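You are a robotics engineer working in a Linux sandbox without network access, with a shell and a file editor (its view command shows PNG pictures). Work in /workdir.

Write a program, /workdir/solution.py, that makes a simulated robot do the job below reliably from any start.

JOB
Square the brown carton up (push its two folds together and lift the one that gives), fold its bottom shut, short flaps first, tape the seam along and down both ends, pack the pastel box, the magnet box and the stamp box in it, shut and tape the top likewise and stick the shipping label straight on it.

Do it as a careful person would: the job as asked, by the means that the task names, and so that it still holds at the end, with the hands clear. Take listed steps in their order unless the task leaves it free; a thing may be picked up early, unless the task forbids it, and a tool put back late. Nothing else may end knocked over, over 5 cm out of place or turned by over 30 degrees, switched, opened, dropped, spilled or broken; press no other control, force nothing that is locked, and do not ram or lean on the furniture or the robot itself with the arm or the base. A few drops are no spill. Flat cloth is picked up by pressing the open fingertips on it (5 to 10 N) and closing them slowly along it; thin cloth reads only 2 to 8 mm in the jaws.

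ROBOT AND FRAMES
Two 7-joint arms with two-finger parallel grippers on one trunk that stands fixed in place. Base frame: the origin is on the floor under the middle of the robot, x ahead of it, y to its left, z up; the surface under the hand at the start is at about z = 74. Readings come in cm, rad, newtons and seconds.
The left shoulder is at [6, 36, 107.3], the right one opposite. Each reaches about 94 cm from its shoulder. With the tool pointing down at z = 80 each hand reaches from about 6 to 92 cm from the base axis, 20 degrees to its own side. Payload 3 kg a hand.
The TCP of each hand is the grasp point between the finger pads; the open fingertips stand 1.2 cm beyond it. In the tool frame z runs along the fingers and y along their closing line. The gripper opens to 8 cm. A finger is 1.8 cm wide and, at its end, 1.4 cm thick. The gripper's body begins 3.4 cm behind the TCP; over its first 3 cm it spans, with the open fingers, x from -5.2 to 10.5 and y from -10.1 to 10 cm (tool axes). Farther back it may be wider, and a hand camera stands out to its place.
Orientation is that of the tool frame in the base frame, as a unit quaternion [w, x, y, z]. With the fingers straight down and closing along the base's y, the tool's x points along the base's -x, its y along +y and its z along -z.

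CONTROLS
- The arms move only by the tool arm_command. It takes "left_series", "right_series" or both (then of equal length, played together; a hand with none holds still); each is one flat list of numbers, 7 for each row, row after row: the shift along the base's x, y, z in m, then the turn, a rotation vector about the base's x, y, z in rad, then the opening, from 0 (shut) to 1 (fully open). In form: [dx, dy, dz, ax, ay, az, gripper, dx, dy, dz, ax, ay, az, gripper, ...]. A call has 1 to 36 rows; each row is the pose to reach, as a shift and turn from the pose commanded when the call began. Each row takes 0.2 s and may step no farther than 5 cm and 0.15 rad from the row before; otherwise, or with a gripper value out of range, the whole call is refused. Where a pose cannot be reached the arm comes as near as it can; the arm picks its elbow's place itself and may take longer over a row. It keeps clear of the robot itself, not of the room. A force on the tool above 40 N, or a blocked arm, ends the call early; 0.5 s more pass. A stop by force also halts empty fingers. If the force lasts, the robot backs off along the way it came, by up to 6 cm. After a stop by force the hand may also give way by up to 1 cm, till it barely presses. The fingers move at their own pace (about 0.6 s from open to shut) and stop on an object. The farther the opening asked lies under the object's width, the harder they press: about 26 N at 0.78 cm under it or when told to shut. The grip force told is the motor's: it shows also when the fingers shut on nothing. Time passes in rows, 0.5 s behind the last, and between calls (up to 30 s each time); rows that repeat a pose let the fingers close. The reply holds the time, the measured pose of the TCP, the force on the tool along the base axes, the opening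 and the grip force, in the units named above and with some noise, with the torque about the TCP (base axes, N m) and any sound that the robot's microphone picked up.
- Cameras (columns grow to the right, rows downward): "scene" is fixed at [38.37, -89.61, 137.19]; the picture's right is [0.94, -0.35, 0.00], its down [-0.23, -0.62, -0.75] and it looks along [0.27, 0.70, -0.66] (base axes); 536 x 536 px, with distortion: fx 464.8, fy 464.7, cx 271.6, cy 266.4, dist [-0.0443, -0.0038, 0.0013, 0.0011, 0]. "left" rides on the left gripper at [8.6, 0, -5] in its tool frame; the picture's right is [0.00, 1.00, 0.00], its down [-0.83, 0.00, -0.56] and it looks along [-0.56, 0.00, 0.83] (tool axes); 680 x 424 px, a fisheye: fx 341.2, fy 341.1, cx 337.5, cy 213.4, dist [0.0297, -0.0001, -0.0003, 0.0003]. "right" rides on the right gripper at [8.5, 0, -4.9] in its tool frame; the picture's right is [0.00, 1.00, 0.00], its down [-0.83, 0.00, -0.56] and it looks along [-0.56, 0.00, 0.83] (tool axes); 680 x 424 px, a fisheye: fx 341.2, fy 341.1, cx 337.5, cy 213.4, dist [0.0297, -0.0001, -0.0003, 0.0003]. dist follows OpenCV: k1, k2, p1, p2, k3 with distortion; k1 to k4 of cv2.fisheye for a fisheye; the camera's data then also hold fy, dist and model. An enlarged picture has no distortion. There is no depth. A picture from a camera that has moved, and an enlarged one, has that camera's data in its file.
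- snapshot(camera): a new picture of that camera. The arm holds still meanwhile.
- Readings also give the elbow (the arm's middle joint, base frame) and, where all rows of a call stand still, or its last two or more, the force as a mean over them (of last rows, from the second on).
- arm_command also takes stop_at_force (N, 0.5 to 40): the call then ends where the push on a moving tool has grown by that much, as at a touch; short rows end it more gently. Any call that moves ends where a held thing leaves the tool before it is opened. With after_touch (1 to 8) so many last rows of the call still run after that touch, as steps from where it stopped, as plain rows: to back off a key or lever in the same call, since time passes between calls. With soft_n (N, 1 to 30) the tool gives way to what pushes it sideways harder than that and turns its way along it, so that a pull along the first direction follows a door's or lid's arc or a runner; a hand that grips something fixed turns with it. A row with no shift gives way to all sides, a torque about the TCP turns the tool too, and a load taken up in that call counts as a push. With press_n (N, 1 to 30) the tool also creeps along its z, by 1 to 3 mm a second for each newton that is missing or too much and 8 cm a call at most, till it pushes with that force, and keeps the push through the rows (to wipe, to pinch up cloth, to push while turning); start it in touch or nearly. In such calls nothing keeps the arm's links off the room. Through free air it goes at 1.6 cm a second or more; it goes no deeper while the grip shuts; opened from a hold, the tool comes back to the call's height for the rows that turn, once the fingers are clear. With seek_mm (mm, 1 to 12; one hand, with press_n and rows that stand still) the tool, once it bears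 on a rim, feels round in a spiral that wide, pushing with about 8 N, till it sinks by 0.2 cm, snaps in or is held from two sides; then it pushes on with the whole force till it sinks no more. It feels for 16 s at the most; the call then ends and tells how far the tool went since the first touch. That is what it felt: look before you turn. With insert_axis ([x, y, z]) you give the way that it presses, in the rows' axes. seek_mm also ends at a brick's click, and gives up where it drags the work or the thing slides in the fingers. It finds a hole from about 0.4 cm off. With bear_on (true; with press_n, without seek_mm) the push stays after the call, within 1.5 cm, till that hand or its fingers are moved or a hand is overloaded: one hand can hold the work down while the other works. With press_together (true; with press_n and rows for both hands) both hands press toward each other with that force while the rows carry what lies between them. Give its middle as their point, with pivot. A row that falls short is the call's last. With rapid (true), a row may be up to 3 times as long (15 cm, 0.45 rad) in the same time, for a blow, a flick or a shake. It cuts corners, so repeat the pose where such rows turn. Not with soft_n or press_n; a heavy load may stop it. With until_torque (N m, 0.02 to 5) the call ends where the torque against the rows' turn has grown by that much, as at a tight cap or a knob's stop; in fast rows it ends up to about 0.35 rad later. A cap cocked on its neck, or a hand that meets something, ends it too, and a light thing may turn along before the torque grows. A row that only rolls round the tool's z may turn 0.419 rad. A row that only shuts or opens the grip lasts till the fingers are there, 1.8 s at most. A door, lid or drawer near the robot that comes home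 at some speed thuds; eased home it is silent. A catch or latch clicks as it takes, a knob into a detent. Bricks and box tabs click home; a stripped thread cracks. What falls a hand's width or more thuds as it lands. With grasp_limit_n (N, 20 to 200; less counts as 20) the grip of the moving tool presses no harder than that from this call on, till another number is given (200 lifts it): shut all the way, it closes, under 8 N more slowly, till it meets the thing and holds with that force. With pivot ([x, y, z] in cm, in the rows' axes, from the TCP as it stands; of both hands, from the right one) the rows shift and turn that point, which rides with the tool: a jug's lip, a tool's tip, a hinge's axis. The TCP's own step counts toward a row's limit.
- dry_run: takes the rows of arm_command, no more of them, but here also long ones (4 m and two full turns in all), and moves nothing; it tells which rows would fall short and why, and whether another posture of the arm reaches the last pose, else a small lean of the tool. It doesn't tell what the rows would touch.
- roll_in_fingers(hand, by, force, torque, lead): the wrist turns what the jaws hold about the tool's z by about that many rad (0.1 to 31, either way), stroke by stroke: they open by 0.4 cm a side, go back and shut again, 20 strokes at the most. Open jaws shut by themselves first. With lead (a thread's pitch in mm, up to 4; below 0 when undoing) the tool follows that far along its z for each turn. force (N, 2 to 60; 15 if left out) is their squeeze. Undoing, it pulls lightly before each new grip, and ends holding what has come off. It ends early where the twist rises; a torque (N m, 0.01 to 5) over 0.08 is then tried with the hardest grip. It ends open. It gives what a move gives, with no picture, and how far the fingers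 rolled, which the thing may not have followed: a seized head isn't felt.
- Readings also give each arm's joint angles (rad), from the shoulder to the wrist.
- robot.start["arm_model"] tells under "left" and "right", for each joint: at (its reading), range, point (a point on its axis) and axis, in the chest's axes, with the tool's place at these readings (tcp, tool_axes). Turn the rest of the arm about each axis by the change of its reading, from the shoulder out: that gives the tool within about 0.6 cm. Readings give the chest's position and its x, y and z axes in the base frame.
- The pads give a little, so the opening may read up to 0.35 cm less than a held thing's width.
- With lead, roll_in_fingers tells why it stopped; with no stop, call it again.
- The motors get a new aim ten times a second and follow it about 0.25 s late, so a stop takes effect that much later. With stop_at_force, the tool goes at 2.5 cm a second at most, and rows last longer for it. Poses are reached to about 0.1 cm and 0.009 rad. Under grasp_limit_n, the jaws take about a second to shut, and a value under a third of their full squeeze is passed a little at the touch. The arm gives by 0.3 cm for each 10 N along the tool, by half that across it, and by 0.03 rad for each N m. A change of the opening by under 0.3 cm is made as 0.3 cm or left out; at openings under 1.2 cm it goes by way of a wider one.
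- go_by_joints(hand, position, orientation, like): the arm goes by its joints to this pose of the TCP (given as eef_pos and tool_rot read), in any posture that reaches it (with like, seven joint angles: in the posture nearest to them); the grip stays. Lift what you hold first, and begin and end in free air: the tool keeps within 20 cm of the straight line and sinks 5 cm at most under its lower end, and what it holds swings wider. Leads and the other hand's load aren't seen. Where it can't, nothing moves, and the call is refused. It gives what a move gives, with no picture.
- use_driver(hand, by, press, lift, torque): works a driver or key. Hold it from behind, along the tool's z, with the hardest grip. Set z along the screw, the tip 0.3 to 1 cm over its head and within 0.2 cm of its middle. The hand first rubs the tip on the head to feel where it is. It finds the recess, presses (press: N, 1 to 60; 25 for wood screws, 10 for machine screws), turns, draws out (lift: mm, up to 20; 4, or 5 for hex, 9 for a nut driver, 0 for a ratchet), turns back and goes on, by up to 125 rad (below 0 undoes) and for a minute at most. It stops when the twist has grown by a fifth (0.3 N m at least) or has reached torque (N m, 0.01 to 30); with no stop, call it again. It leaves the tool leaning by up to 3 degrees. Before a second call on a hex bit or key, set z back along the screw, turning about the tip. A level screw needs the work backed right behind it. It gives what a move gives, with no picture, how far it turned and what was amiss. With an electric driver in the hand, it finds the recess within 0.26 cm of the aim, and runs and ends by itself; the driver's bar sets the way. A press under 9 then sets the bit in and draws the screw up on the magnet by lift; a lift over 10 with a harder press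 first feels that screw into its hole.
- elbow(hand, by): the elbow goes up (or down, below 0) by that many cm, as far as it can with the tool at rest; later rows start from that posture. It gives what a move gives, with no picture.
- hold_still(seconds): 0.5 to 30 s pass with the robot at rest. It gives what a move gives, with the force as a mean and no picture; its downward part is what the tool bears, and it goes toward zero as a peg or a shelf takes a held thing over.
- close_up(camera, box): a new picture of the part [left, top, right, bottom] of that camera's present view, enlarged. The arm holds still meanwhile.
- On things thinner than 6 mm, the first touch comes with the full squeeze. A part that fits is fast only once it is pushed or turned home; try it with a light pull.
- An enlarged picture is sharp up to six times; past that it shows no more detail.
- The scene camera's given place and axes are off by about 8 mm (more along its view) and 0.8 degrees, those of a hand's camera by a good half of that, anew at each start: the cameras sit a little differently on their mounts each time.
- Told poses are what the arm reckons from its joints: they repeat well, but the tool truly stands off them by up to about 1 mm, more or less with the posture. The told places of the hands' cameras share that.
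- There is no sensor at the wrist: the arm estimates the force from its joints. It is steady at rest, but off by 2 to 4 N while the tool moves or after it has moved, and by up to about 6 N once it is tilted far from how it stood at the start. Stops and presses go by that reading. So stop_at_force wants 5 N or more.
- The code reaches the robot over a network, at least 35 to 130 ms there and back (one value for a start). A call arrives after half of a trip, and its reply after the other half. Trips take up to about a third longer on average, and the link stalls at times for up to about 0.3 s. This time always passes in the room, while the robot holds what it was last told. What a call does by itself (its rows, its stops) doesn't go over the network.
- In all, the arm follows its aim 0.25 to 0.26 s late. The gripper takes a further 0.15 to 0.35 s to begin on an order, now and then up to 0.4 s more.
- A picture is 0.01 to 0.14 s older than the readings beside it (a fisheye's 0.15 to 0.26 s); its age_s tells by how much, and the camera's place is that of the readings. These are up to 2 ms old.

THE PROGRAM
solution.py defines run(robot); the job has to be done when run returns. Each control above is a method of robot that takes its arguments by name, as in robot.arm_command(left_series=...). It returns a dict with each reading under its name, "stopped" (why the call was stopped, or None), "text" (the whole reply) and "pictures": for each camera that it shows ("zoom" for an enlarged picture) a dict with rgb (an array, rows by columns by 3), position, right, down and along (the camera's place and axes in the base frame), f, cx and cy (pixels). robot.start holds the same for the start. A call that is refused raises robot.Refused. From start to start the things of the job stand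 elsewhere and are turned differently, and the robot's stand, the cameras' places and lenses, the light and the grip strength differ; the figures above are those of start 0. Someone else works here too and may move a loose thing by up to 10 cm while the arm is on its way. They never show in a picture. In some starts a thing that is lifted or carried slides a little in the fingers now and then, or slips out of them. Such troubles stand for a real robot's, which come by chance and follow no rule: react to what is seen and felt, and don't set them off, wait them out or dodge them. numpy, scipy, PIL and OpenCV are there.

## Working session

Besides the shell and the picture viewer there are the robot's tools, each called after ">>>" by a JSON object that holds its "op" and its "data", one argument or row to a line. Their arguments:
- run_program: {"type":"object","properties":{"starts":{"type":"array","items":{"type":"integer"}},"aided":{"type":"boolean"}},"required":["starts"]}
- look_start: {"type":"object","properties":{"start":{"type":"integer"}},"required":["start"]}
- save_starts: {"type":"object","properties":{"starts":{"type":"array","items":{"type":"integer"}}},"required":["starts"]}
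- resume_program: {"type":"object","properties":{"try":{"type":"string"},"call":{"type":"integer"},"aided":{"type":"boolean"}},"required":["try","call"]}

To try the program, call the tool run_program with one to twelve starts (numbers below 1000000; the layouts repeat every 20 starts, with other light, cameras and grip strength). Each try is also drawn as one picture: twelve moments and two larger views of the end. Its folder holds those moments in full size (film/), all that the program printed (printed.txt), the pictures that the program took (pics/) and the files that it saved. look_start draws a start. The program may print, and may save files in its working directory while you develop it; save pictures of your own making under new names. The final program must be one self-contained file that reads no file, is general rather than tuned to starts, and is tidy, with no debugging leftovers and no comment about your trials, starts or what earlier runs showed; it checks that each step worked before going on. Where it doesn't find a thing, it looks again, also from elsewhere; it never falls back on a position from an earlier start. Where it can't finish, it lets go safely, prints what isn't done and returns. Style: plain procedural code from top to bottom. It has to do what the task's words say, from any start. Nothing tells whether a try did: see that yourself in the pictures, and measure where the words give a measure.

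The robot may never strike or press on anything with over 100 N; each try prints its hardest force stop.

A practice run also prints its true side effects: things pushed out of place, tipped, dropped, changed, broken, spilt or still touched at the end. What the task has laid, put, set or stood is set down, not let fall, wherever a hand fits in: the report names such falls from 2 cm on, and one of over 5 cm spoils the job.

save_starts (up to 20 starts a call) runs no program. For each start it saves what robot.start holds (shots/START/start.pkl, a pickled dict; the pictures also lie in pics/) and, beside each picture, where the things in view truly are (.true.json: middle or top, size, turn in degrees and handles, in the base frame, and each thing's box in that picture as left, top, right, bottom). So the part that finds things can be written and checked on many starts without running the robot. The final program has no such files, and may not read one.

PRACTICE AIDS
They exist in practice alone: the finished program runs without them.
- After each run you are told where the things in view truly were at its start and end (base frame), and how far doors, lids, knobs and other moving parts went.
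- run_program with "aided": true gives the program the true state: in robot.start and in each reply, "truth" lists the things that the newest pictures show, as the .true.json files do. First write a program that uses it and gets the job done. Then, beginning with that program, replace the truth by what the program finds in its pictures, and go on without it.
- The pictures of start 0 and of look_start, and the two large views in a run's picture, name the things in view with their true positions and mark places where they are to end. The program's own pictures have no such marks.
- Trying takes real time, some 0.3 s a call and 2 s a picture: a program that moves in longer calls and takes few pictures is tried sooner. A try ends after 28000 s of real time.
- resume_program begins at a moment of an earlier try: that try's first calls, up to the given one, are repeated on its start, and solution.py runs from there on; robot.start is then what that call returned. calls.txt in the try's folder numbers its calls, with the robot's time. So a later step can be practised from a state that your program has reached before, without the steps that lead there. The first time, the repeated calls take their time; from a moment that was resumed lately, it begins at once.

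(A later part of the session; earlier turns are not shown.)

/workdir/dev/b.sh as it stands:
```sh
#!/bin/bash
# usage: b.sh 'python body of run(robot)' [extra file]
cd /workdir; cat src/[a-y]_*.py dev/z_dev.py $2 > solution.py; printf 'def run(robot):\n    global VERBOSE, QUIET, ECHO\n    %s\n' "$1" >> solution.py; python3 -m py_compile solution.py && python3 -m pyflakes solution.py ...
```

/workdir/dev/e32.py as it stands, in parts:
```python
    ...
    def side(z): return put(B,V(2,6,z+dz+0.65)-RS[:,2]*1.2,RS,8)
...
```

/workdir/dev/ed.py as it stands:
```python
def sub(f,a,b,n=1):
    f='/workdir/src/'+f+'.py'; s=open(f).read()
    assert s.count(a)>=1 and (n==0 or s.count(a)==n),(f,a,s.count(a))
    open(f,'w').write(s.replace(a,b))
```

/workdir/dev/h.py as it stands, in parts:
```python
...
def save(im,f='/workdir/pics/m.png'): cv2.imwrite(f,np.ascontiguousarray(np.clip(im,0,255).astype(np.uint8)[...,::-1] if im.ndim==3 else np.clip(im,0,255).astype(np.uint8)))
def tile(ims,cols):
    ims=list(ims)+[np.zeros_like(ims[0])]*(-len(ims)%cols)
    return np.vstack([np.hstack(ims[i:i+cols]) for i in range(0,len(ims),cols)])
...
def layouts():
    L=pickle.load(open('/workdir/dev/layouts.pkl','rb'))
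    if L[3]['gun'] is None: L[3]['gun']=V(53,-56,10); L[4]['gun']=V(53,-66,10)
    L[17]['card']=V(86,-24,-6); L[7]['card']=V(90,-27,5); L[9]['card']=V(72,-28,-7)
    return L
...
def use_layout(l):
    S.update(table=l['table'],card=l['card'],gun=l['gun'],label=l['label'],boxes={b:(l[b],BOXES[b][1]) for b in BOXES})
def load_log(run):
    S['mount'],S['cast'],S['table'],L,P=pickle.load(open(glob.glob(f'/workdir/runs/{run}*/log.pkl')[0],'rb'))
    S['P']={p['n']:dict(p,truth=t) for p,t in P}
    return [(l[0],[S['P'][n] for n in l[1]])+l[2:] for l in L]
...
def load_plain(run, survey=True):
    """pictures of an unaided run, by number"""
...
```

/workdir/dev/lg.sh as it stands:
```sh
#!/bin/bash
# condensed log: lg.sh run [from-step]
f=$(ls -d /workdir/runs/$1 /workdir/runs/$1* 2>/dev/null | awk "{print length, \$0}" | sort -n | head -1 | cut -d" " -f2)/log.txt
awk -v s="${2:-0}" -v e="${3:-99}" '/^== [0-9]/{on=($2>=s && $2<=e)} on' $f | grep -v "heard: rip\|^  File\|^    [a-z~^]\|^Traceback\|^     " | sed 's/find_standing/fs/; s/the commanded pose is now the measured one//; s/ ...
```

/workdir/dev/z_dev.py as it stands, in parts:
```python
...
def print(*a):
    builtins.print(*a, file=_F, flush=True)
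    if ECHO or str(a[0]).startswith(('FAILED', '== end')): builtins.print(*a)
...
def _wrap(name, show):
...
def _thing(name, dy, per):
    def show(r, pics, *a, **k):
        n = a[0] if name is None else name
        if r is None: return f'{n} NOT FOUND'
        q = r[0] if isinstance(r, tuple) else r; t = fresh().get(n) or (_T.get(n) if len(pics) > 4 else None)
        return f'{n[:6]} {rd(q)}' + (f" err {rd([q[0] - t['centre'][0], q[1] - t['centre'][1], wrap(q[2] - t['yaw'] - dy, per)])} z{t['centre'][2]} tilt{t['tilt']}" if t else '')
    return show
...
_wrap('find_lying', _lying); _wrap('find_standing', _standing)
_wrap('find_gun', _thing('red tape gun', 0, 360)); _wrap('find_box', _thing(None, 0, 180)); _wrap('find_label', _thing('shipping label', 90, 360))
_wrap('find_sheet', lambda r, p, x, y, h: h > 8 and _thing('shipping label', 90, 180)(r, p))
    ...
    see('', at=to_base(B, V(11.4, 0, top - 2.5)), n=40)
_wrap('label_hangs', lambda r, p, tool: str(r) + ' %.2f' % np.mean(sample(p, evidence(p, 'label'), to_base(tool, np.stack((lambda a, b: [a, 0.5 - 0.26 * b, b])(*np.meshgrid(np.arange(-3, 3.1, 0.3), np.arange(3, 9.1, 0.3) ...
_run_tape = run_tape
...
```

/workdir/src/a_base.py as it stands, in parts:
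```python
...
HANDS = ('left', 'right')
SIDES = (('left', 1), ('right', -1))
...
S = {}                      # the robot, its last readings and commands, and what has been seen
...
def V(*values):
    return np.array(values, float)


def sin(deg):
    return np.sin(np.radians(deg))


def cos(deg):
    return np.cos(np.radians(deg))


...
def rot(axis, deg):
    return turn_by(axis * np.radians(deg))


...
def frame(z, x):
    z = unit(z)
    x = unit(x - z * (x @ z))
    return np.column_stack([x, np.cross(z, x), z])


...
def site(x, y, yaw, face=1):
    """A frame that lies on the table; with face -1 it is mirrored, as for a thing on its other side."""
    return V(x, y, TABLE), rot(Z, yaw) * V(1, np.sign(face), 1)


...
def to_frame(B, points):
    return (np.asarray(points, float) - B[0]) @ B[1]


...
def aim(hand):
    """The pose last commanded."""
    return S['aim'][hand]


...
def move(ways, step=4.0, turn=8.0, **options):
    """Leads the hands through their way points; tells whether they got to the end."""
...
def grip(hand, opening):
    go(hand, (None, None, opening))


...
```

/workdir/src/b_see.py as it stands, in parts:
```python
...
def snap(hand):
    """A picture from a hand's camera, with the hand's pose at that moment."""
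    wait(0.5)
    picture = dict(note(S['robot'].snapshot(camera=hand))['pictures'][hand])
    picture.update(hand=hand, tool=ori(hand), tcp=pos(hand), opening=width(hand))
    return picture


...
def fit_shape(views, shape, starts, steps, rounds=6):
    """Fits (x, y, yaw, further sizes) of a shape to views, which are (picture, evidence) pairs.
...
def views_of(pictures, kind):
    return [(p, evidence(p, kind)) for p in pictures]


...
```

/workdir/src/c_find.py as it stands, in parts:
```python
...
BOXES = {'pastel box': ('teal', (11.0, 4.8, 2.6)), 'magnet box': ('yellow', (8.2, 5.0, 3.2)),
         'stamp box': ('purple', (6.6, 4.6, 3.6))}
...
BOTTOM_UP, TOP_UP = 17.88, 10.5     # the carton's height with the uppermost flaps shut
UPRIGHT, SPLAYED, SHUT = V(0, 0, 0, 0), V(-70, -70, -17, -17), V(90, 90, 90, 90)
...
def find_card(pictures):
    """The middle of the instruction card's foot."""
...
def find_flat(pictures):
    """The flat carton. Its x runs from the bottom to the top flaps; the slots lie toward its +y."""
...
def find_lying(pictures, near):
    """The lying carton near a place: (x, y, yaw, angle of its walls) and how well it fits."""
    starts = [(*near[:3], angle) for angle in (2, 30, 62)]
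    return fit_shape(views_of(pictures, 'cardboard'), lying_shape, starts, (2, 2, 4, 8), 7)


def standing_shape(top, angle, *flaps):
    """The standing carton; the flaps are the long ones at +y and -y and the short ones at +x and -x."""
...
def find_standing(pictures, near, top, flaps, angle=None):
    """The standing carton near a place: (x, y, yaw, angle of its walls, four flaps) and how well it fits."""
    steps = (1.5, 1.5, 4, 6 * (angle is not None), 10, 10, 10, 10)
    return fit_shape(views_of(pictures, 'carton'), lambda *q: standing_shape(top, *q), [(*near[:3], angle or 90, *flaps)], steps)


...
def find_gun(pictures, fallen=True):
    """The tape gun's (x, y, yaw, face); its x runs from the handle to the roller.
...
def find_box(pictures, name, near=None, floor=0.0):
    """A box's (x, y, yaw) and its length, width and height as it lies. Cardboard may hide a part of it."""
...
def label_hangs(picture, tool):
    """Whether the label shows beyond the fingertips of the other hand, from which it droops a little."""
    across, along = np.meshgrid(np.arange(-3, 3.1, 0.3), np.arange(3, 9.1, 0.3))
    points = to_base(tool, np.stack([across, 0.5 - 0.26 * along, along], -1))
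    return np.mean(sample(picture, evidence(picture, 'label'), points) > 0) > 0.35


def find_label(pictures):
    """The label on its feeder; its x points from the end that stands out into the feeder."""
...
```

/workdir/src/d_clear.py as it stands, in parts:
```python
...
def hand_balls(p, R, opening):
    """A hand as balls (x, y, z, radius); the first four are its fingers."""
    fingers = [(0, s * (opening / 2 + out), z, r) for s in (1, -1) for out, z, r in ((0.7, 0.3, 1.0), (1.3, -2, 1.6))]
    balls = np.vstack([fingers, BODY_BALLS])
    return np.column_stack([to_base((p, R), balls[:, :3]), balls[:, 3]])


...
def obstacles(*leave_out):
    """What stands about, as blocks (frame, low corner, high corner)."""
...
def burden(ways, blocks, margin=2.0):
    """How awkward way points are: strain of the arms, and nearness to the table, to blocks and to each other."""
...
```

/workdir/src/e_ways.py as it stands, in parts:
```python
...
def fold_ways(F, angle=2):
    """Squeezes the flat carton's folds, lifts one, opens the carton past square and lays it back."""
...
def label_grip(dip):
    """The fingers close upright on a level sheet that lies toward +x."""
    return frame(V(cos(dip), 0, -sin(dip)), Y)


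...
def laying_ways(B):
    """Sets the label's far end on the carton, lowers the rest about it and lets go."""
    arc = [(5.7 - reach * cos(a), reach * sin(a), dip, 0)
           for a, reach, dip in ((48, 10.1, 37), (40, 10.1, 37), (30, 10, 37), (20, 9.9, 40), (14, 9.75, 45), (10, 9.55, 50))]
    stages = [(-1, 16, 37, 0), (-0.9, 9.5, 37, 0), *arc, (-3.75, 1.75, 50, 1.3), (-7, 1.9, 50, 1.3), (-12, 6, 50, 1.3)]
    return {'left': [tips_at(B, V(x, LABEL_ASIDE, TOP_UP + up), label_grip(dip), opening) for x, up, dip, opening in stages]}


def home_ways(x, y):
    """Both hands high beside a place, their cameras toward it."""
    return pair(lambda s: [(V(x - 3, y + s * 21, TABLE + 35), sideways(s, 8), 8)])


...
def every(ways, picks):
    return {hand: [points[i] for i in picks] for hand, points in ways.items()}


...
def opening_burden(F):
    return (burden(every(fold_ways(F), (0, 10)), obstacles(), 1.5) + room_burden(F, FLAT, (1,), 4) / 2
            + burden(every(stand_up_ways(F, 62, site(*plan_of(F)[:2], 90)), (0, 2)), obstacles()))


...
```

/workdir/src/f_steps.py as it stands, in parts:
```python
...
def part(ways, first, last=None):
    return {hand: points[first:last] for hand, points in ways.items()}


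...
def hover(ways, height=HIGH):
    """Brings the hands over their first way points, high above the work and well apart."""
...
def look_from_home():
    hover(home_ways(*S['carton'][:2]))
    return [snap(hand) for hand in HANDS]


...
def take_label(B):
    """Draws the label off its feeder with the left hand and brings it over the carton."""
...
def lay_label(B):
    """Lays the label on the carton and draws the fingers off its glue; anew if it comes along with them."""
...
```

```bash
cd /workdir/dev; cat > f7.py <<'E'
from h import *
np.set_printoptions(precision=1,suppress=True,linewidth=170)
P=load_plain('093_start200'); ks=list(P)
for i in range(0,14,2):
    pics=[P[k] for k in ks[i:i+2]]
    print(ks[i:i+2],[(lambda r:r and r[0])(find_box(pics,b)) for b in BOXES],find_gun(pics,False),find_label(pics))
P=load_plain('093_start205'); ks=list(P)
for i in range(0,len(ks)-1):
    pics=[P[k] for k in ks[i:i+2]]
    if [p['hand'] for p in pics]==['left','right'] and ks[i+1]-ks[i]<4: print(ks[i:i+2],[(lambda r:r and r[0])(find_box(pics,b)) for b in BOXES],find_gun(pics,False),find_label(pics))
E
python3 f7.py
```

```text
[6, 8] [array([48.5, -7.1, 78.5]), array([56.1, 10.5, 93. ]), array([58.3, -8.3, 32.8])] [ 63.1 -65.7  10.    1. ] [72.   2.6  0. ]
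[15, 17] [array([48.5, -7.1, 79.2]), array([56.1, 10.6, 94. ]), array([58.4, -8.5, 36. ])] [ 63.  -65.8   9.6   1. ] [72.   2.6  0. ]
[25, 27] [array([48.5, -7.1, 78. ]), array([56.1, 10.6, 94. ]), array([58.4, -8.5, 38.5])] None [72.1  2.6 -0.6]
[33, 36] [array([48.2, -7. , 79.2]), array([56.5, 10.5, 89.2]), array([58.2, -8.5, 36.5])] None [72.5  3.   6. ]
[52, 54] [array([48.3, -7. , 78.5]), array([56.5, 10.6, 89. ]), array([58.2, -8.5, 36.5])] None [72.1  2.7 -0.9]
[70, 72] [array([48.5, -7.1, 76.5]), array([56.5, 10.7, 86.5]), array([58.2, -8.5, 37. ])] [ 67.8 -67.7  97.9   1. ] [72.1  2.5  0. ]
[85, 87] [array([48.4, -7. , 77.8]), array([56.2, 10.6, 90. ]), array([ 64.1, -11.1,  38.5])] [ 64.2 -67.1  39.2   1. ] [72.1  2.6  0. ]
[6, 8] [array([47.3, 29.1, 42. ]), array([ 33. ,  13.6, 148.8]), array([ 47.8,   6.8, 153. ])] [ 47.8 -50.5  10.1   1. ] [ 60.6  16.4 -11.6]
[15, 17] [array([47.2, 29. , 41.5]), array([ 32.9,  13.8, 149. ]), array([ 47.7,   6.9, 152. ])] [ 47.8 -50.5  10.    1. ] [ 60.7  16.3 -12.2]
[25, 27] [None, array([ 32.8,  13.6, 148.8]), array([ 47.8,   6.9, 153.5])] [ 47.7 -50.5  10.    1. ] [ 60.7  16.3 -11.1]
[33, 36] [array([47.4, 29.1, 43.8]), array([ 33. ,  13.6, 148. ]), array([ 47.7,   7. , 154. ])] [ 51.  -52.8  75.    1. ] [ 60.6  16.6 -12. ]
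[51, 53] [array([47.3, 29.7, 40. ]), array([ 32.5,  13.9, 148. ]), array([ 47.8,   6.7, 152. ])] [ 52.2 -52.5  92.4   1. ] [ 60.6  16.5 -11.2]
[69, 71] [array([47.4, 29.5, 46.8]), array([ 32.7,  13.8, 152.8]), array([ 47.8,   6.6, 151. ])] [ 52.2 -52.5  92.5   1. ] [ 61.   18.6 -19.9]
[91, 93] [None, array([ 32.7,  13.8, -25. ]), array([ 48. ,   6.8, 149. ])] [ 53.6 -51.7 118.1   1. ] None
[113, 115] [None, array([ 32.5,  14. , 153. ]), None] [ 54.  -51.3 127.    1. ] None
[131, 133] [None, None, array([ 48.1,   6.8, 146. ])] [ 54.1 -51.3 127.2   1. ] None
[152, 154] [None, None, None] [ 52.5 -52.4  97.2   1. ] [ 61.9  18.2 -17.1]
[171, 173] [None, None, array([ 48.9,   7. , 129. ])] [ 53.7 -51.7 118.8   1. ] None
[251, 253] [array([47.3, 29.8, 42. ]), array([ 32.7,  13.8, 149.8]), None] [ 53.6 -51.5 120.1   1. ] [ 60.9  18.7 -18.9]
[261, 263] [None, array([ 32.9,  13.6, 150. ]), array([ 47.8,   6.9, 152.2])] [ 47.7 -50.4  11.5   1. ] [ 61.   18.4 -18.8]
[278, 280] [array([47.2, 29.2, 46.2]), array([ 32.6,  13.7, -29.5]), array([ 47.8,   6.7, 152.2])] None [ 60.9  18.5 -18.4]
[304, 306] [array([47.2, 29.2, 47.2]), array([ 32.6,  13.6, 154.2]), array([ 47.8,   6.6, 152. ])] None [ 60.9  18.6 -17.2]
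[322, 324] [array([47.2, 29. , 47. ]), array([ 32.6,  13.6, 152. ]), array([ 47.8,   6.8, 150.8])] [ 53.9 -51.3 125.5   1. ] [ 60.9  18.4 -17.8]
[328, 331] [array([47.5, 29.4, 47.5]), array([ 32.6,  14. , 152. ]), array([ 47.8,   6.8, 152. ])] [ 53.9 -51.3 124.9   1. ] [ 60.9  18.5 -18.8]
[358, 360] [array([47.3, 29.6, 45.2]), array([ 32.6,  13.5, -22.8]), array([ 47.7,   6.7, 151.5])] [ 53.4 -51.7 115.8   1. ] [ 60.9  18.6 -18.2]
[385, 387] [array([ 57.1, -21.4, 144.8]), array([ 32.6,  14. , 148. ]), array([ 47.8,   6.7, 149.5])] [ 52.3 -52.4  94.9   1. ] [ 60.8  18.5 -18.6]
[404, 406] [array([ 57.5, -22. , 145. ]), array([ 37.6,  17.5, 150. ]), array([ 47.8,   6.9, 153. ])] [ 47.7 -50.5  10.2   1. ] [ 60.8  18.3 -18.9]
[432, 434] [array([ 57.5, -22. , 141. ]), array([ 57.5, -22.5, 148. ]), array([ 47.9,   6.7, 150. ])] [ 54.5 -50.3 143.6   1. ] [ 60.9  18.4 -18.4]
[459, 461] [array([ 57.3, -21.6, 144. ]), array([ 57.7, -22.5, 145. ]), array([ 58.1, -22.7, 135.8])] [ 54.  -51.2 126.6   1. ] [ 60.8  18.7 -17.8]
[478, 480] [None, None, array([ 56.9, -28.5, 148. ])] [ 49.7 -52.3  54.4   1. ] [ 60.9  18.5 -20.2]
[496, 498] [None, None, array([ 56.5, -13.5,  54.2])] [ 53.8 -51.3 124.1   1. ] [ 60.8  18.5 -18. ]
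[513, 516] [None, None, None] [ 53.5 -51.7 117.1   1. ] [ 60.9  18.6 -18.4]
[592, 594] [None, None, None] [ 53.  -52.2 104.5   1. ] [ 61.   18.5 -18.4]
[600, 602] [None, None, None] [ 47.8 -50.4   9.6   1. ] [ 61.2  18.4 -17.2]
[618, 620] [None, None, None] [ 53.6 -51.7 116.5   1. ] [ 60.9  18.5 -18.6]
```

```bash
cd /workdir; dev/lg.sh 091_start116 | sed -n 1,30p; sed -n 55,80p runs/091_start116/calls.txt | tr '\n' ';'; cd dev; cat > f8.py <<'E'
from h import *
np.set_printoptions(precision=1,suppress=True,linewidth=170)
P=load_plain('093_start205'); ks=list(P)
first=list(P.values())[:6]
S['card']=find_card(first); S['gun']=find_gun(first,False); S['label']=find_label(first); S['boxes']={b:find_box(first,b) for b in BOXES}; S['carton']=find_flat(first)
print(S['carton'],S['card'],S['table'])
def gaps(ways,blocks):
    out=[]
    for p,R,o in ways:
        balls=hand_balls(p,R,o); g=99
        for B,low,high in blocks:
            local=to_frame(B,balls[:,:3]); o_=np.maximum(V(*low)-local,local-V(*high))
            g=min(g,(np.linalg.norm(np.maximum(o_,0),axis=1)+np.minimum(o_.max(1),0)-balls[:,3]).min())
        out.append(g)
    return np.array(out)
for a,b in ((33,36),(51,53),(69,71)):
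    q,f=find_lying([P[a],P[b]],S['carton']); S['carton']=q[:3]; print(a,q,f, opening_burden(site(*q[:3])))
    print(gaps(fold_ways(site(*q[:3]))['left'],obstacles('card','trunk','gun',*BOXES)))
E
python3 f8.py; sed -n 28,62p ../runs/093_start205/calls.txt | tr '\n' ';'
```

```text
== 0 survey at call 0 t=0
  #23 find_gun: red ta [47.8,-55.7,10.2,1] err [-0.1,-0.1,0.2] z76.9 tilt0
  #23 find_label: shippi [60.1,10.9,-5.6] err [-0,0,0.4] z81.5 tilt0
  #23 find_box: pastel [36.3,0.8,129] err [-0.1,-0.1,0] z75.3 tilt0
  #23 find_box: magnet [47.4,17.7,38.8] err [-0.1,0.1,0.8] z75.6 tilt0
  #23 find_box: stamp  [50.6,4.5,155.8] err [-0.1,0,-0.2] z75.8 tilt0
== 1 first at call 23 t=26
  #30 find_lying: [49.6,-22.9,83.2,2] fill 0.99 err [-0,-0.2,0.2] th2
  #30 best_place: [54,-25,-8]
  #48 find_lying: [53.8,-25.4,-4.8,1.6] fill 0.99 err [-0.1,-0.1,0.2] th2,2
  #48 best_place: [54,-26,-8]
  #66 find_lying: [53.7,-26.4,-7.5,2.4] fill 0.99 err [-0.2,-0,-0.5] th2,2
  #66 best_place: [54,-26,-8]
   #72 MOVED shipping l [60.1,10.9,81.5]>[60.2,11.7,81.5] yaw -96>-99 tilt 0
   #73 MOVED shipping l [60.2,11.7,81.5]>[60.6,13.4,81.5] yaw -99>-104 tilt 0
   #73 MOVED label feed [62.7,10.7,77.7]>[63.1,12.7,77.7] yaw -96>-104 tilt 0
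  #80 find_lying: [53.7,-27,-7.9,60] fill 0.98 err [0.1,-0.2,0.1] th60,
== 2 stand_up at call 80 t=129
  #80 best_place: [56,-24,80]
== 3 square_up at call 90 t=151
  #98 fs: [55.5,-24,80.1][66,1,-2,-5,-1] fill 0.99 err [-0.1,0,-0.1] b:0,-0,0,-0 t:?,?,0,-0 th66,
  #116 fs: [55.3,-23.9,80.2][88,2,-1,-11,-3] fill 0.99 err [-0.1,0.2,0.1] b:0,-0,0,-1 t:?,?,0,-0 th90,
  #116 best_place: [54,-23,60]
  #132 fs: [54.3,-23,60.4][91,-2,-1,-17,-4] fill 0.99 err [0.1,0,0.3] b:0,-0,0,-1 t:?,?,0,-0 th91,
  #132 best_place: [54,-23,60]
== 4 fold_bottom at call 132 t=216
  #150 fs: [54.2,-23,60.5][90,0,1,90,90] fill 0.99 err [0,-0,0.4] b:0,-0,94,97 t:?,?,0,-0 th90,
== 5 tape_bottom at call 150 t=251
  #150 best_slide: [54,-23,18]
  #167 fs: [54.5,-23.3,17.9][90,1,-1,90,90] fill 0.99 err [0.1,-0.3,-0.7] b:1,1,94,97 t:0,0,?,? th89,
55 85.2 s arm_command;56 86.1 s arm_command;57 88.3 s arm_command;58 89.6 s arm_command;59 91.6 s arm_command;60 94.3 s go_by_joints;61 95.2 s arm_command;62 96.0 s arm_command;63 97.2 s hold_still;64 97.3 s snapshot;65 98.4 s hold_still;66 98.6 s snapshot;67 100.5 s arm_command;68 102.1 s arm_command;69 104.7 s arm_command;70 106.9 s arm_command;71 114.8 s arm_command;72 120.0 s arm_command;73 121.6 s arm_command;74 123.7 s arm_command;75 125.3 s arm_command;76 126.3 s arm_command;77 127.5 s hold_still;78 127.6 s snapshot;79 128.8 s hold_still;80 128.9 s snapshot;[ 44.9 -24.8   3.8] [ 74.  -25.2   1.2] (np.float64(27.5), np.float64(-78.0), np.float64(40.5))
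33 [ 44.8 -24.8   3.8   2.8] 0.9859465399345532 177.3600309392619
[12.1 12.9 13.1 13.4 14.3 15.1 16.5 18.7 21.6 23.7 25.3 21.9 17.8 14.  12.  11.7 10.9]
51 [ 56.5 -20.8   0.5   2. ] 0.9904555251039119 9.46603865890004
[-0.3  1.1  1.8  2.6  4.9  6.5  8.9 11.9 15.5 17.8 19.5 15.7 10.6  4.9 -0.1 -1.1 -2.1]
69 [ 56.6 -21.3  -0.2  60. ] 0.9864887375572551 8.516332965640853
[ 0.1  1.5  2.1  2.8  5.1  6.7  9.  12.1 15.7 18.  19.8 15.9 10.8  5.   0.2 -0.7 -2.3]
28 41.4 s snapshot;29 42.4 s hold_still;30 42.5 s snapshot;31 45.2 s arm_command;32 47.4 s arm_command;33 49.5 s arm_command;34 50.7 s arm_command;35 51.4 s arm_command;36 55.6 s arm_command;37 56.5 s arm_command;38 58.5 s arm_command;39 60.2 s arm_command;40 61.6 s arm_command;41 62.7 s hold_still;42 62.7 s snapshot;43 63.8 s hold_still;44 63.8 s snapshot;45 65.5 s arm_command;46 67.0 s arm_command;47 69.3 s arm_command;48 71.5 s arm_command;49 79.2 s arm_command;50 84.4 s arm_command;51 86.0 s arm_command;52 87.9 s arm_command;53 88.9 s arm_command;54 90.2 s arm_command;55 91.2 s hold_still;56 91.3 s snapshot;57 92.3 s hold_still;58 92.4 s snapshot;59 96.8 s go_by_joints;60 98.0 s arm_command;61 99.7 s arm_command;62 101.9 s arm_command;
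```

```bash
cd /workdir/dev; python3 - <<'E'
from ed import sub
sub('e_ways', "(2, 58, 15, 8, 0.15, 0.1), (2, 54, 15, 8, -1.5, 0.3))", "(2, 58, 15, 8, 0.15, 0.1), (2, 55, 8, 8, -0.6, 0.3), (2, 54, 0, 8, -1.2, 0.3))")
sub('e_ways', "every(fold_ways(F), (0, 10))", "every(fold_ways(F), (10, 15))")
sub('f_steps', "        move({h: [(aim(h)[0] + F[1] @ V(0, s * 1.0, 0.5),), (aim(h)[0] + F[1] @ V(0, s * 2, 8),)] for h, s in SIDES}, step=2)\n",
"""        move({h: [(aim(h)[0] + F[1] @ V(0, out, 0.5),), (aim(h)[0] + F[1] @ V(0, 2 * out, 8),)]
              for h, out in zip(HANDS, (0, -1.2))}, step=2)
""")
sub('e_ways', "every(fold_ways(F), (10, 15))", "every(fold_ways(F), (0, 10, 15))")
sub('f_steps', '''def look_from_home():
    hover(home_ways(*S['carton'][:2]))
    return [snap(hand) for hand in HANDS]
''', '''def look_from_home():
    """Pictures of the carton from both sides. A box that they show in another place is booked there."""
    hover(home_ways(*S['carton'][:2]))
    pictures = [snap(hand) for hand in HANDS]
    for name, (place, _) in S['boxes'].items():
        found = find_box(pictures, name)
        if found and np.hypot(*(found[0] - place)[:2]) > 1.5:
            S['boxes'][name] = found
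    return pictures
''')
sub('e_ways', '''def label_grip(dip):
    """The fingers close upright on a level sheet that lies toward +x."""
    return frame(V(cos(dip), 0, -sin(dip)), Y)


def peel_ways(L):
''', '''def label_grip(dip, slew):
    """The fingers close upright on a level sheet that lies toward +x; slewed, they come from one side."""
    return frame(V(cos(dip), 0, -sin(dip)), Y) @ rot(Y, slew)


def peel_ways(L, slew=0):
''')
sub('e_ways', "label_grip(37), opening)", "label_grip(37, slew), opening)")
sub('e_ways', "def laying_ways(B):", "def laying_ways(B, slew=0):")
sub('e_ways', "label_grip(dip), opening)", "label_grip(dip, slew), opening)")
sub('f_steps', '''    """Draws the label off its feeder with the left hand and brings it over the carton."""
    for _ in range(4):
''', '''    """Draws the label off its feeder with the left hand and brings it over the carton; returns the slew of the grip."""
    for attempt in range(4):
''')
sub('f_steps', '''        ways = peel_ways(site(*S['label']))
''', '''        L = site(*S['label'])
        slew = min(range(-24, 25, 4), key=lambda slew: burden(every(peel_ways(L, slew), (0, 1, 6)), []) + abs(slew) / (3 + 4 * attempt))
        ways = peel_ways(L, slew)
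''')
sub('f_steps', "move(part(laying_ways(B), 0, 1), step=2.5, turn=6):", "move(part(laying_ways(B, slew), 0, 1), step=2.5, turn=6):")
sub('f_steps', '''                if label_hangs(snap('right'), aim('left')):
                    return
''', '''                if label_hangs(snap('right'), laying_ways(B)['left'][0]):
                    return slew
''')
sub('f_steps', '''def lay_label(B):''', '''def lay_label(B, slew):''')
sub('f_steps', '''    ways = laying_ways(B)
''', '''    ways = laying_ways(B, slew)
''')
sub('f_steps', "        if not label_hangs(snap('right'), aim('left')):", "        if not label_hangs(snap('right'), laying_ways(B)['left'][0]):")
sub('f_steps', '''    take_label(B)
    lay_label(B)
''', '''    lay_label(B, take_label(B))
''')
E
cat > f4.py <<'E'
from h import *
np.set_printoptions(precision=1,suppress=True,linewidth=170)
Ls=layouts()
for n,l in Ls.items() if isinstance(Ls,dict) else enumerate(Ls):
    use_layout(l); out=[]
    for d in (-8,0):
        L=site(*(l['label']+V(0,0,d)))
        f=lambda s:burden(every(peel_ways(L,s),(0,1,6)),[])
        s=min(range(-24,25,4),key=lambda s:f(s)+abs(s)/3); out+=[s,round(f(0),1),round(f(s),1),'|']
    print(n,*out)
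P=load_plain('093_start207'); ks=list(P); print(ks)
save(tile([cv2.resize(P[k]['rgb'],(453,283)) for k in ks[-12:]],3))
E
python3 f4.py; awk '$2>335' ../runs/093_start207/calls.txt | awk '{printf "%s %s %s;",$1,$2,substr($4,1,2)}'
```

```text
0 0 0.0 0.0 | 0 0.0 0.0 |
1 0 0.0 0.0 | 0 0.0 0.0 |
2 0 1.9 1.9 | 0 2.4 2.4 |
3 0 0.7 0.7 | 0 0.0 0.0 |
4 0 0.0 0.0 | 0 0.0 0.0 |
5 12 40.8 1.3 | 4 3.6 1.3 |
6 0 1.0 1.0 | 0 0.0 0.0 |
7 0 0.2 0.2 | 0 0.0 0.0 |
8 8 4.3 1.0 | 0 1.1 1.1 |
9 4 2.1 0.5 | 0 0.0 0.0 |
10 0 0.0 0.0 | 0 0.0 0.0 |
11 0 0.1 0.1 | 0 0.0 0.0 |
12 0 0.4 0.4 | 0 0.0 0.0 |
13 0 0.0 0.0 | 0 0.0 0.0 |
14 0 0.2 0.2 | 0 1.9 1.9 |
15 0 0.0 0.0 | 0 0.0 0.0 |
16 4 1.6 0.2 | 0 0.0 0.0 |
17 0 0.0 0.0 | 0 0.0 0.0 |
18 0 0.0 0.0 | 0 0.0 0.0 |
19 0 0.8 0.8 | 0 0.0 0.0 |
[6, 8, 15, 17, 25, 27, 33, 36, 51, 53, 73, 75, 95, 97, 113, 115, 134, 136, 155, 157, 173, 175, 194, 196, 213, 215, 238, 280, 282, 286, 288, 295, 307, 317, 328, 339, 348, 359, 369]
214 335.6 ar;215 336.6 ar;216 337.6 ar;217 339.6 ar;218 340.6 ar;219 342.1 ar;220 343.0 ar;221 344.5 ar;222 345.3 ar;223 346.1 ar;224 346.8 ar;225 348.0 ar;226 349.8 ar;227 352.3 ar;228 354.6 ar;229 355.4 ar;230 356.2 ar;231 356.9 ar;232 358.5 ar;233 361.0 ar;234 362.2 ar;235 363.8 ar;236 366.5 go;237 368.0 ar;238 370.3 go;239 371.4 ar;240 372.5 ho;241 372.6 sn;242 373.6 ho;243 373.7 sn;244 375.5 ar;245 376.9 ar;246 377.9 ho;247 378.0 sn;248 379.1 ho;249 379.1 sn;250 382.9 go;251 383.6 ar;252 387.4 go;253 388.6 ar;254 389.6 ho;255 389.7 sn;256 392.1 go;257 393.2 ar;258 395.6 ar;259 396.8 ar;260 397.5 ar;261 399.9 ar;262 401.8 ar;263 404.1 go;264 406.0 ar;265 407.0 ho;266 407.1 sn;267 409.8 go;268 411.0 ar;269 413.5 ar;270 414.8 ar;271 415.6 ar;272 417.9 ar;273 419.1 ar;274 420.5 ar;275 421.5 ho;276 421.6 sn;277 423.4 ar;278 425.8 ar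;279 427.1 ar;280 427.9 ar;281 430.2 ar;282 431.4 ar;283 433.6 go;284 434.8 ar;285 435.9 ho;286 435.9 sn;287 438.5 go;288 439.6 ar;289 441.9 ar;290 443.2 ar;291 444.0 ar;292 446.4 ar;293 447.5 ar;294 448.9 ar;295 450.0 ho;296 450.0 sn;297 451.8 ar;298 454.2 ar;299 455.5 ar;300 456.3 ar;301 458.7 ar;302 459.8 ar;303 461.2 ar;304 462.3 ho;305 462.3 sn;306 464.2 ar;307 466.2 ar;308 467.3 ar;309 468.1 ar;310 470.4 ar;311 471.6 ar;312 473.7 go;313 474.9 ar;314 475.9 ho;315 476.0 sn;316 478.7 go;317 479.8 ar;318 481.8 ar;319 482.9 ar;320 483.7 ar;321 486.1 ar;322 487.3 ar;323 488.8 ar;324 489.9 ho;325 489.9 sn;326 491.6 ar;327 494.1 ar;328 495.5 ar;329 496.3 ar;330 498.7 ar;331 499.8 ar;
```

View /workdir/pics/m.png

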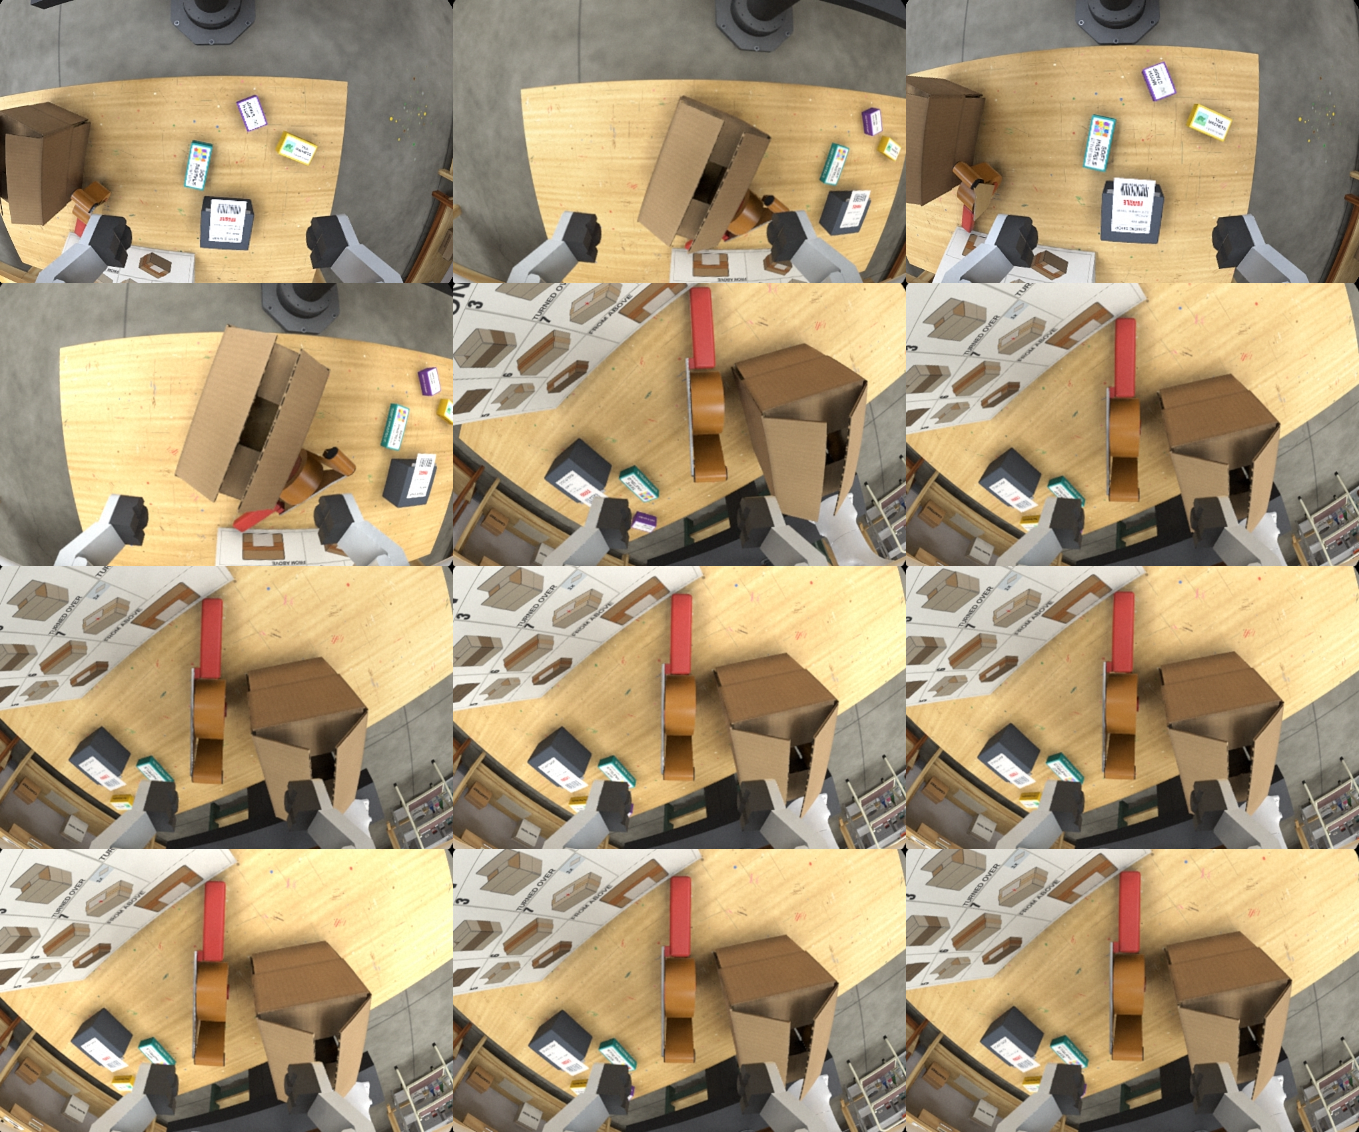

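```bash
cd /workdir/dev; cat > f9.py <<'E'
from h import *
import h
np.set_printoptions(precision=1,suppress=True,linewidth=170)
P=load_plain('093_start207')
q,f=find_standing([P[213],P[215]],V(58,-28,18),BOTTOM_UP,(0,0,90,90)); print(q,f)
for ks in ((280,282),(286,288),(213,215)):
  pics=[P[k] for k in ks]
  for fl in (SHUT,(50,50,90,90)):
    t=time.process_time(); r=find_standing(pics,q,BOTTOM_UP,fl); print(ks,r,time.process_time()-t)
  print(find_gun(pics))
print(find_gun([P[295]]))
E
python3 f9.py
```

```text
[ 56.9 -22.8  19.4  90.    5.3  -0.6  90.   90. ] 0.9854874368456407
(280, 282) (array([ 60.2, -36.7,  19.4,  90. ,  88.1, 100. ,  51.2,  45. ]), 0.8831108348451469) 0.4252372640000006
(280, 282) (array([ 59.5, -35.1,  32.4,  90. ,  11.2, -15.6,  90. ,  90. ]), 0.7301209037523009) 0.3342443380000004
None
(286, 288) (array([ 59. , -38.7, -20.1,  90. ,  55.9,  90. ,  54.7,  90. ]), 0.95246058406311) 0.557236648
(286, 288) (array([ 59. , -38.7, -20.1,  90. ,  55.9,  90. ,  54.7,  90. ]), 0.95246058406311) 0.5068213570000006
[ 74.3 -24.4 135.    2. ]
(213, 215) (array([ 56.9, -22.8,  19.4,  90. ,   2.8,   0. ,  60. ,  50. ]), 0.9848170821567425) 0.33954582600000016
(213, 215) (array([ 56.9, -22.8,  19.4,  90. ,   2.8,   0. ,  90. ,  90. ]), 0.9848170821567425) 0.30676548099999934
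None
[ 74.5 -30.4 142.5   2. ]
```

```bash
cd /workdir/dev; python3 - <<'E'
from ed import sub
sub('c_find', '''    return fit_shape(views_of(pictures, 'carton'), lambda *q: standing_shape(top, *q), [(*near[:3], angle or 90, *flaps)], steps)
''', '''    views = views_of(pictures, 'carton')
    for spread in ((0,), (0, -1, 1, -2, 2)):
        starts = [(*(near[:3] + V(6 * i, 6 * j, 20 * k)), angle or 90, *flaps) for i in spread for j in spread for k in spread]
        q, fill = fit_shape(views, lambda *q: standing_shape(top, *q), starts, steps)
        if fill > 0.9:
            break
    return q, fill
''')
E
python3 f9.py; cd ../runs; grep -h "find_standing" 091*/log.txt | grep -o "fill [0-9.]*" | sort | uniq -c
```

```text
[ 56.9 -22.8  19.4  90.    5.3  -0.6  90.   90. ] 0.9854874368456407
(280, 282) (array([ 59. , -38.7, -19.9,  90. ,  55.3,  58.1,  70.6,  -3.1]), 0.9616659212559258) 1.5665868409999995
(280, 282) (array([ 59. , -38.7, -19.9,  90. ,  55.3,  58.1,  70.6,  90. ]), 0.9631680621158117) 1.1607698630000005
None
(286, 288) (array([ 59. , -38.7, -20.1,  90. ,  55.9,  90. ,  54.7,  90. ]), 0.95246058406311) 0.5585768860000009
(286, 288) (array([ 59. , -38.7, -20.1,  90. ,  55.9,  90. ,  54.7,  90. ]), 0.95246058406311) 0.5475782020000004
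[ 74.3 -24.4 135.    2. ]
(213, 215) (array([ 56.9, -22.8,  19.4,  90. ,   2.8,   0. ,  60. ,  50. ]), 0.9848170821567425) 0.3687750310000002
(213, 215) (array([ 56.9, -22.8,  19.4,  90. ,   2.8,   0. ,  90. ,  90. ]), 0.9848170821567425) 0.3000012839999986
None
[ 74.5 -30.4 142.5   2. ]
      9 fill 0.64
     10 fill 0.65
      1 fill 0.66
      2 fill 0.67
      3 fill 0.74
      1 fill 0.75
      3 fill 0.76
      4 fill 0.77
      2 fill 0.79
      2 fill 0.80
      2 fill 0.81
      9 fill 0.82
     11 fill 0.83
      8 fill 0.84
      9 fill 0.85
      3 fill 0.87
      4 fill 0.88
      4 fill 0.89
      3 fill 0.90
      2 fill 0.92
      4 fill 0.93
      3 fill 0.94
     14 fill 0.95
      4 fill 0.96
     20 fill 0.97
     65 fill 0.98
     62 fill 0.99
```

```bash
cd /workdir/dev; cat > f10.py <<'E'
from h import *
np.set_printoptions(precision=1,suppress=True,linewidth=170)
n=0
for run in sorted(glob.glob('/workdir/runs/091*')):
    run=run.split('/')[-1]
    try: L=load_log(run)
    except Exception as e: continue
    for name,pics,a,k,r,T in L:
        if name!='find_standing' or r[1]>0.9: continue
        q,f=find_standing(pics,*a,**k); n+=1
        if np.abs((q-r[0])[:6]/(0.3,0.3,1.5,3,12,12)).max()>1: print(run,pics[-1]['n'],len(pics),r[0],round(r[1],2),q,round(f,2))
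print(n)
E
python3 f10.py
```

```text
88
```

```bash
cd /workdir; python3 - <<'E'
s=open('dev/z_dev.py').read()
s=s.replace("_wrap('find_box', _thing(None, 0, 180))","_wrap('find_box', lambda r, *a, **k: (lambda s: None if 'look_from_home' in [f.name for f in traceback.extract_stack()] and (r is None or np.hypot(*(r[0] - S['boxes'][a[1]][0])[:2]) < 1.5) else s)(_thing(None, 0, 180)(r, *a, **k)))")
s=s.replace("_wrap('label_hangs', lambda r, p, tool: str(r)","_wrap('take_label', lambda r, *a: f'slew {r}')\n_wrap('label_hangs', lambda r, p, tool: str(r)")
open('dev/z_dev.py','w').write(s)
E
dev/b.sh 'ECHO=False; dev_run(robot,STEPS)'; grep -n "def label_hangs" -A6 src/c_find.py
```

```text
196:def label_hangs(picture, tool):
197-    """Whether the label shows beyond the fingertips of the other hand, from which it droops a little."""
198-    across, along = np.meshgrid(np.arange(-3, 3.1, 0.3), np.arange(3, 9.1, 0.3))
199-    points = to_base(tool, np.stack([across, 0.5 - 0.26 * along, along], -1))
200-    return np.mean(sample(picture, evidence(picture, 'label'), points) > 0) > 0.35
201-
202-
```

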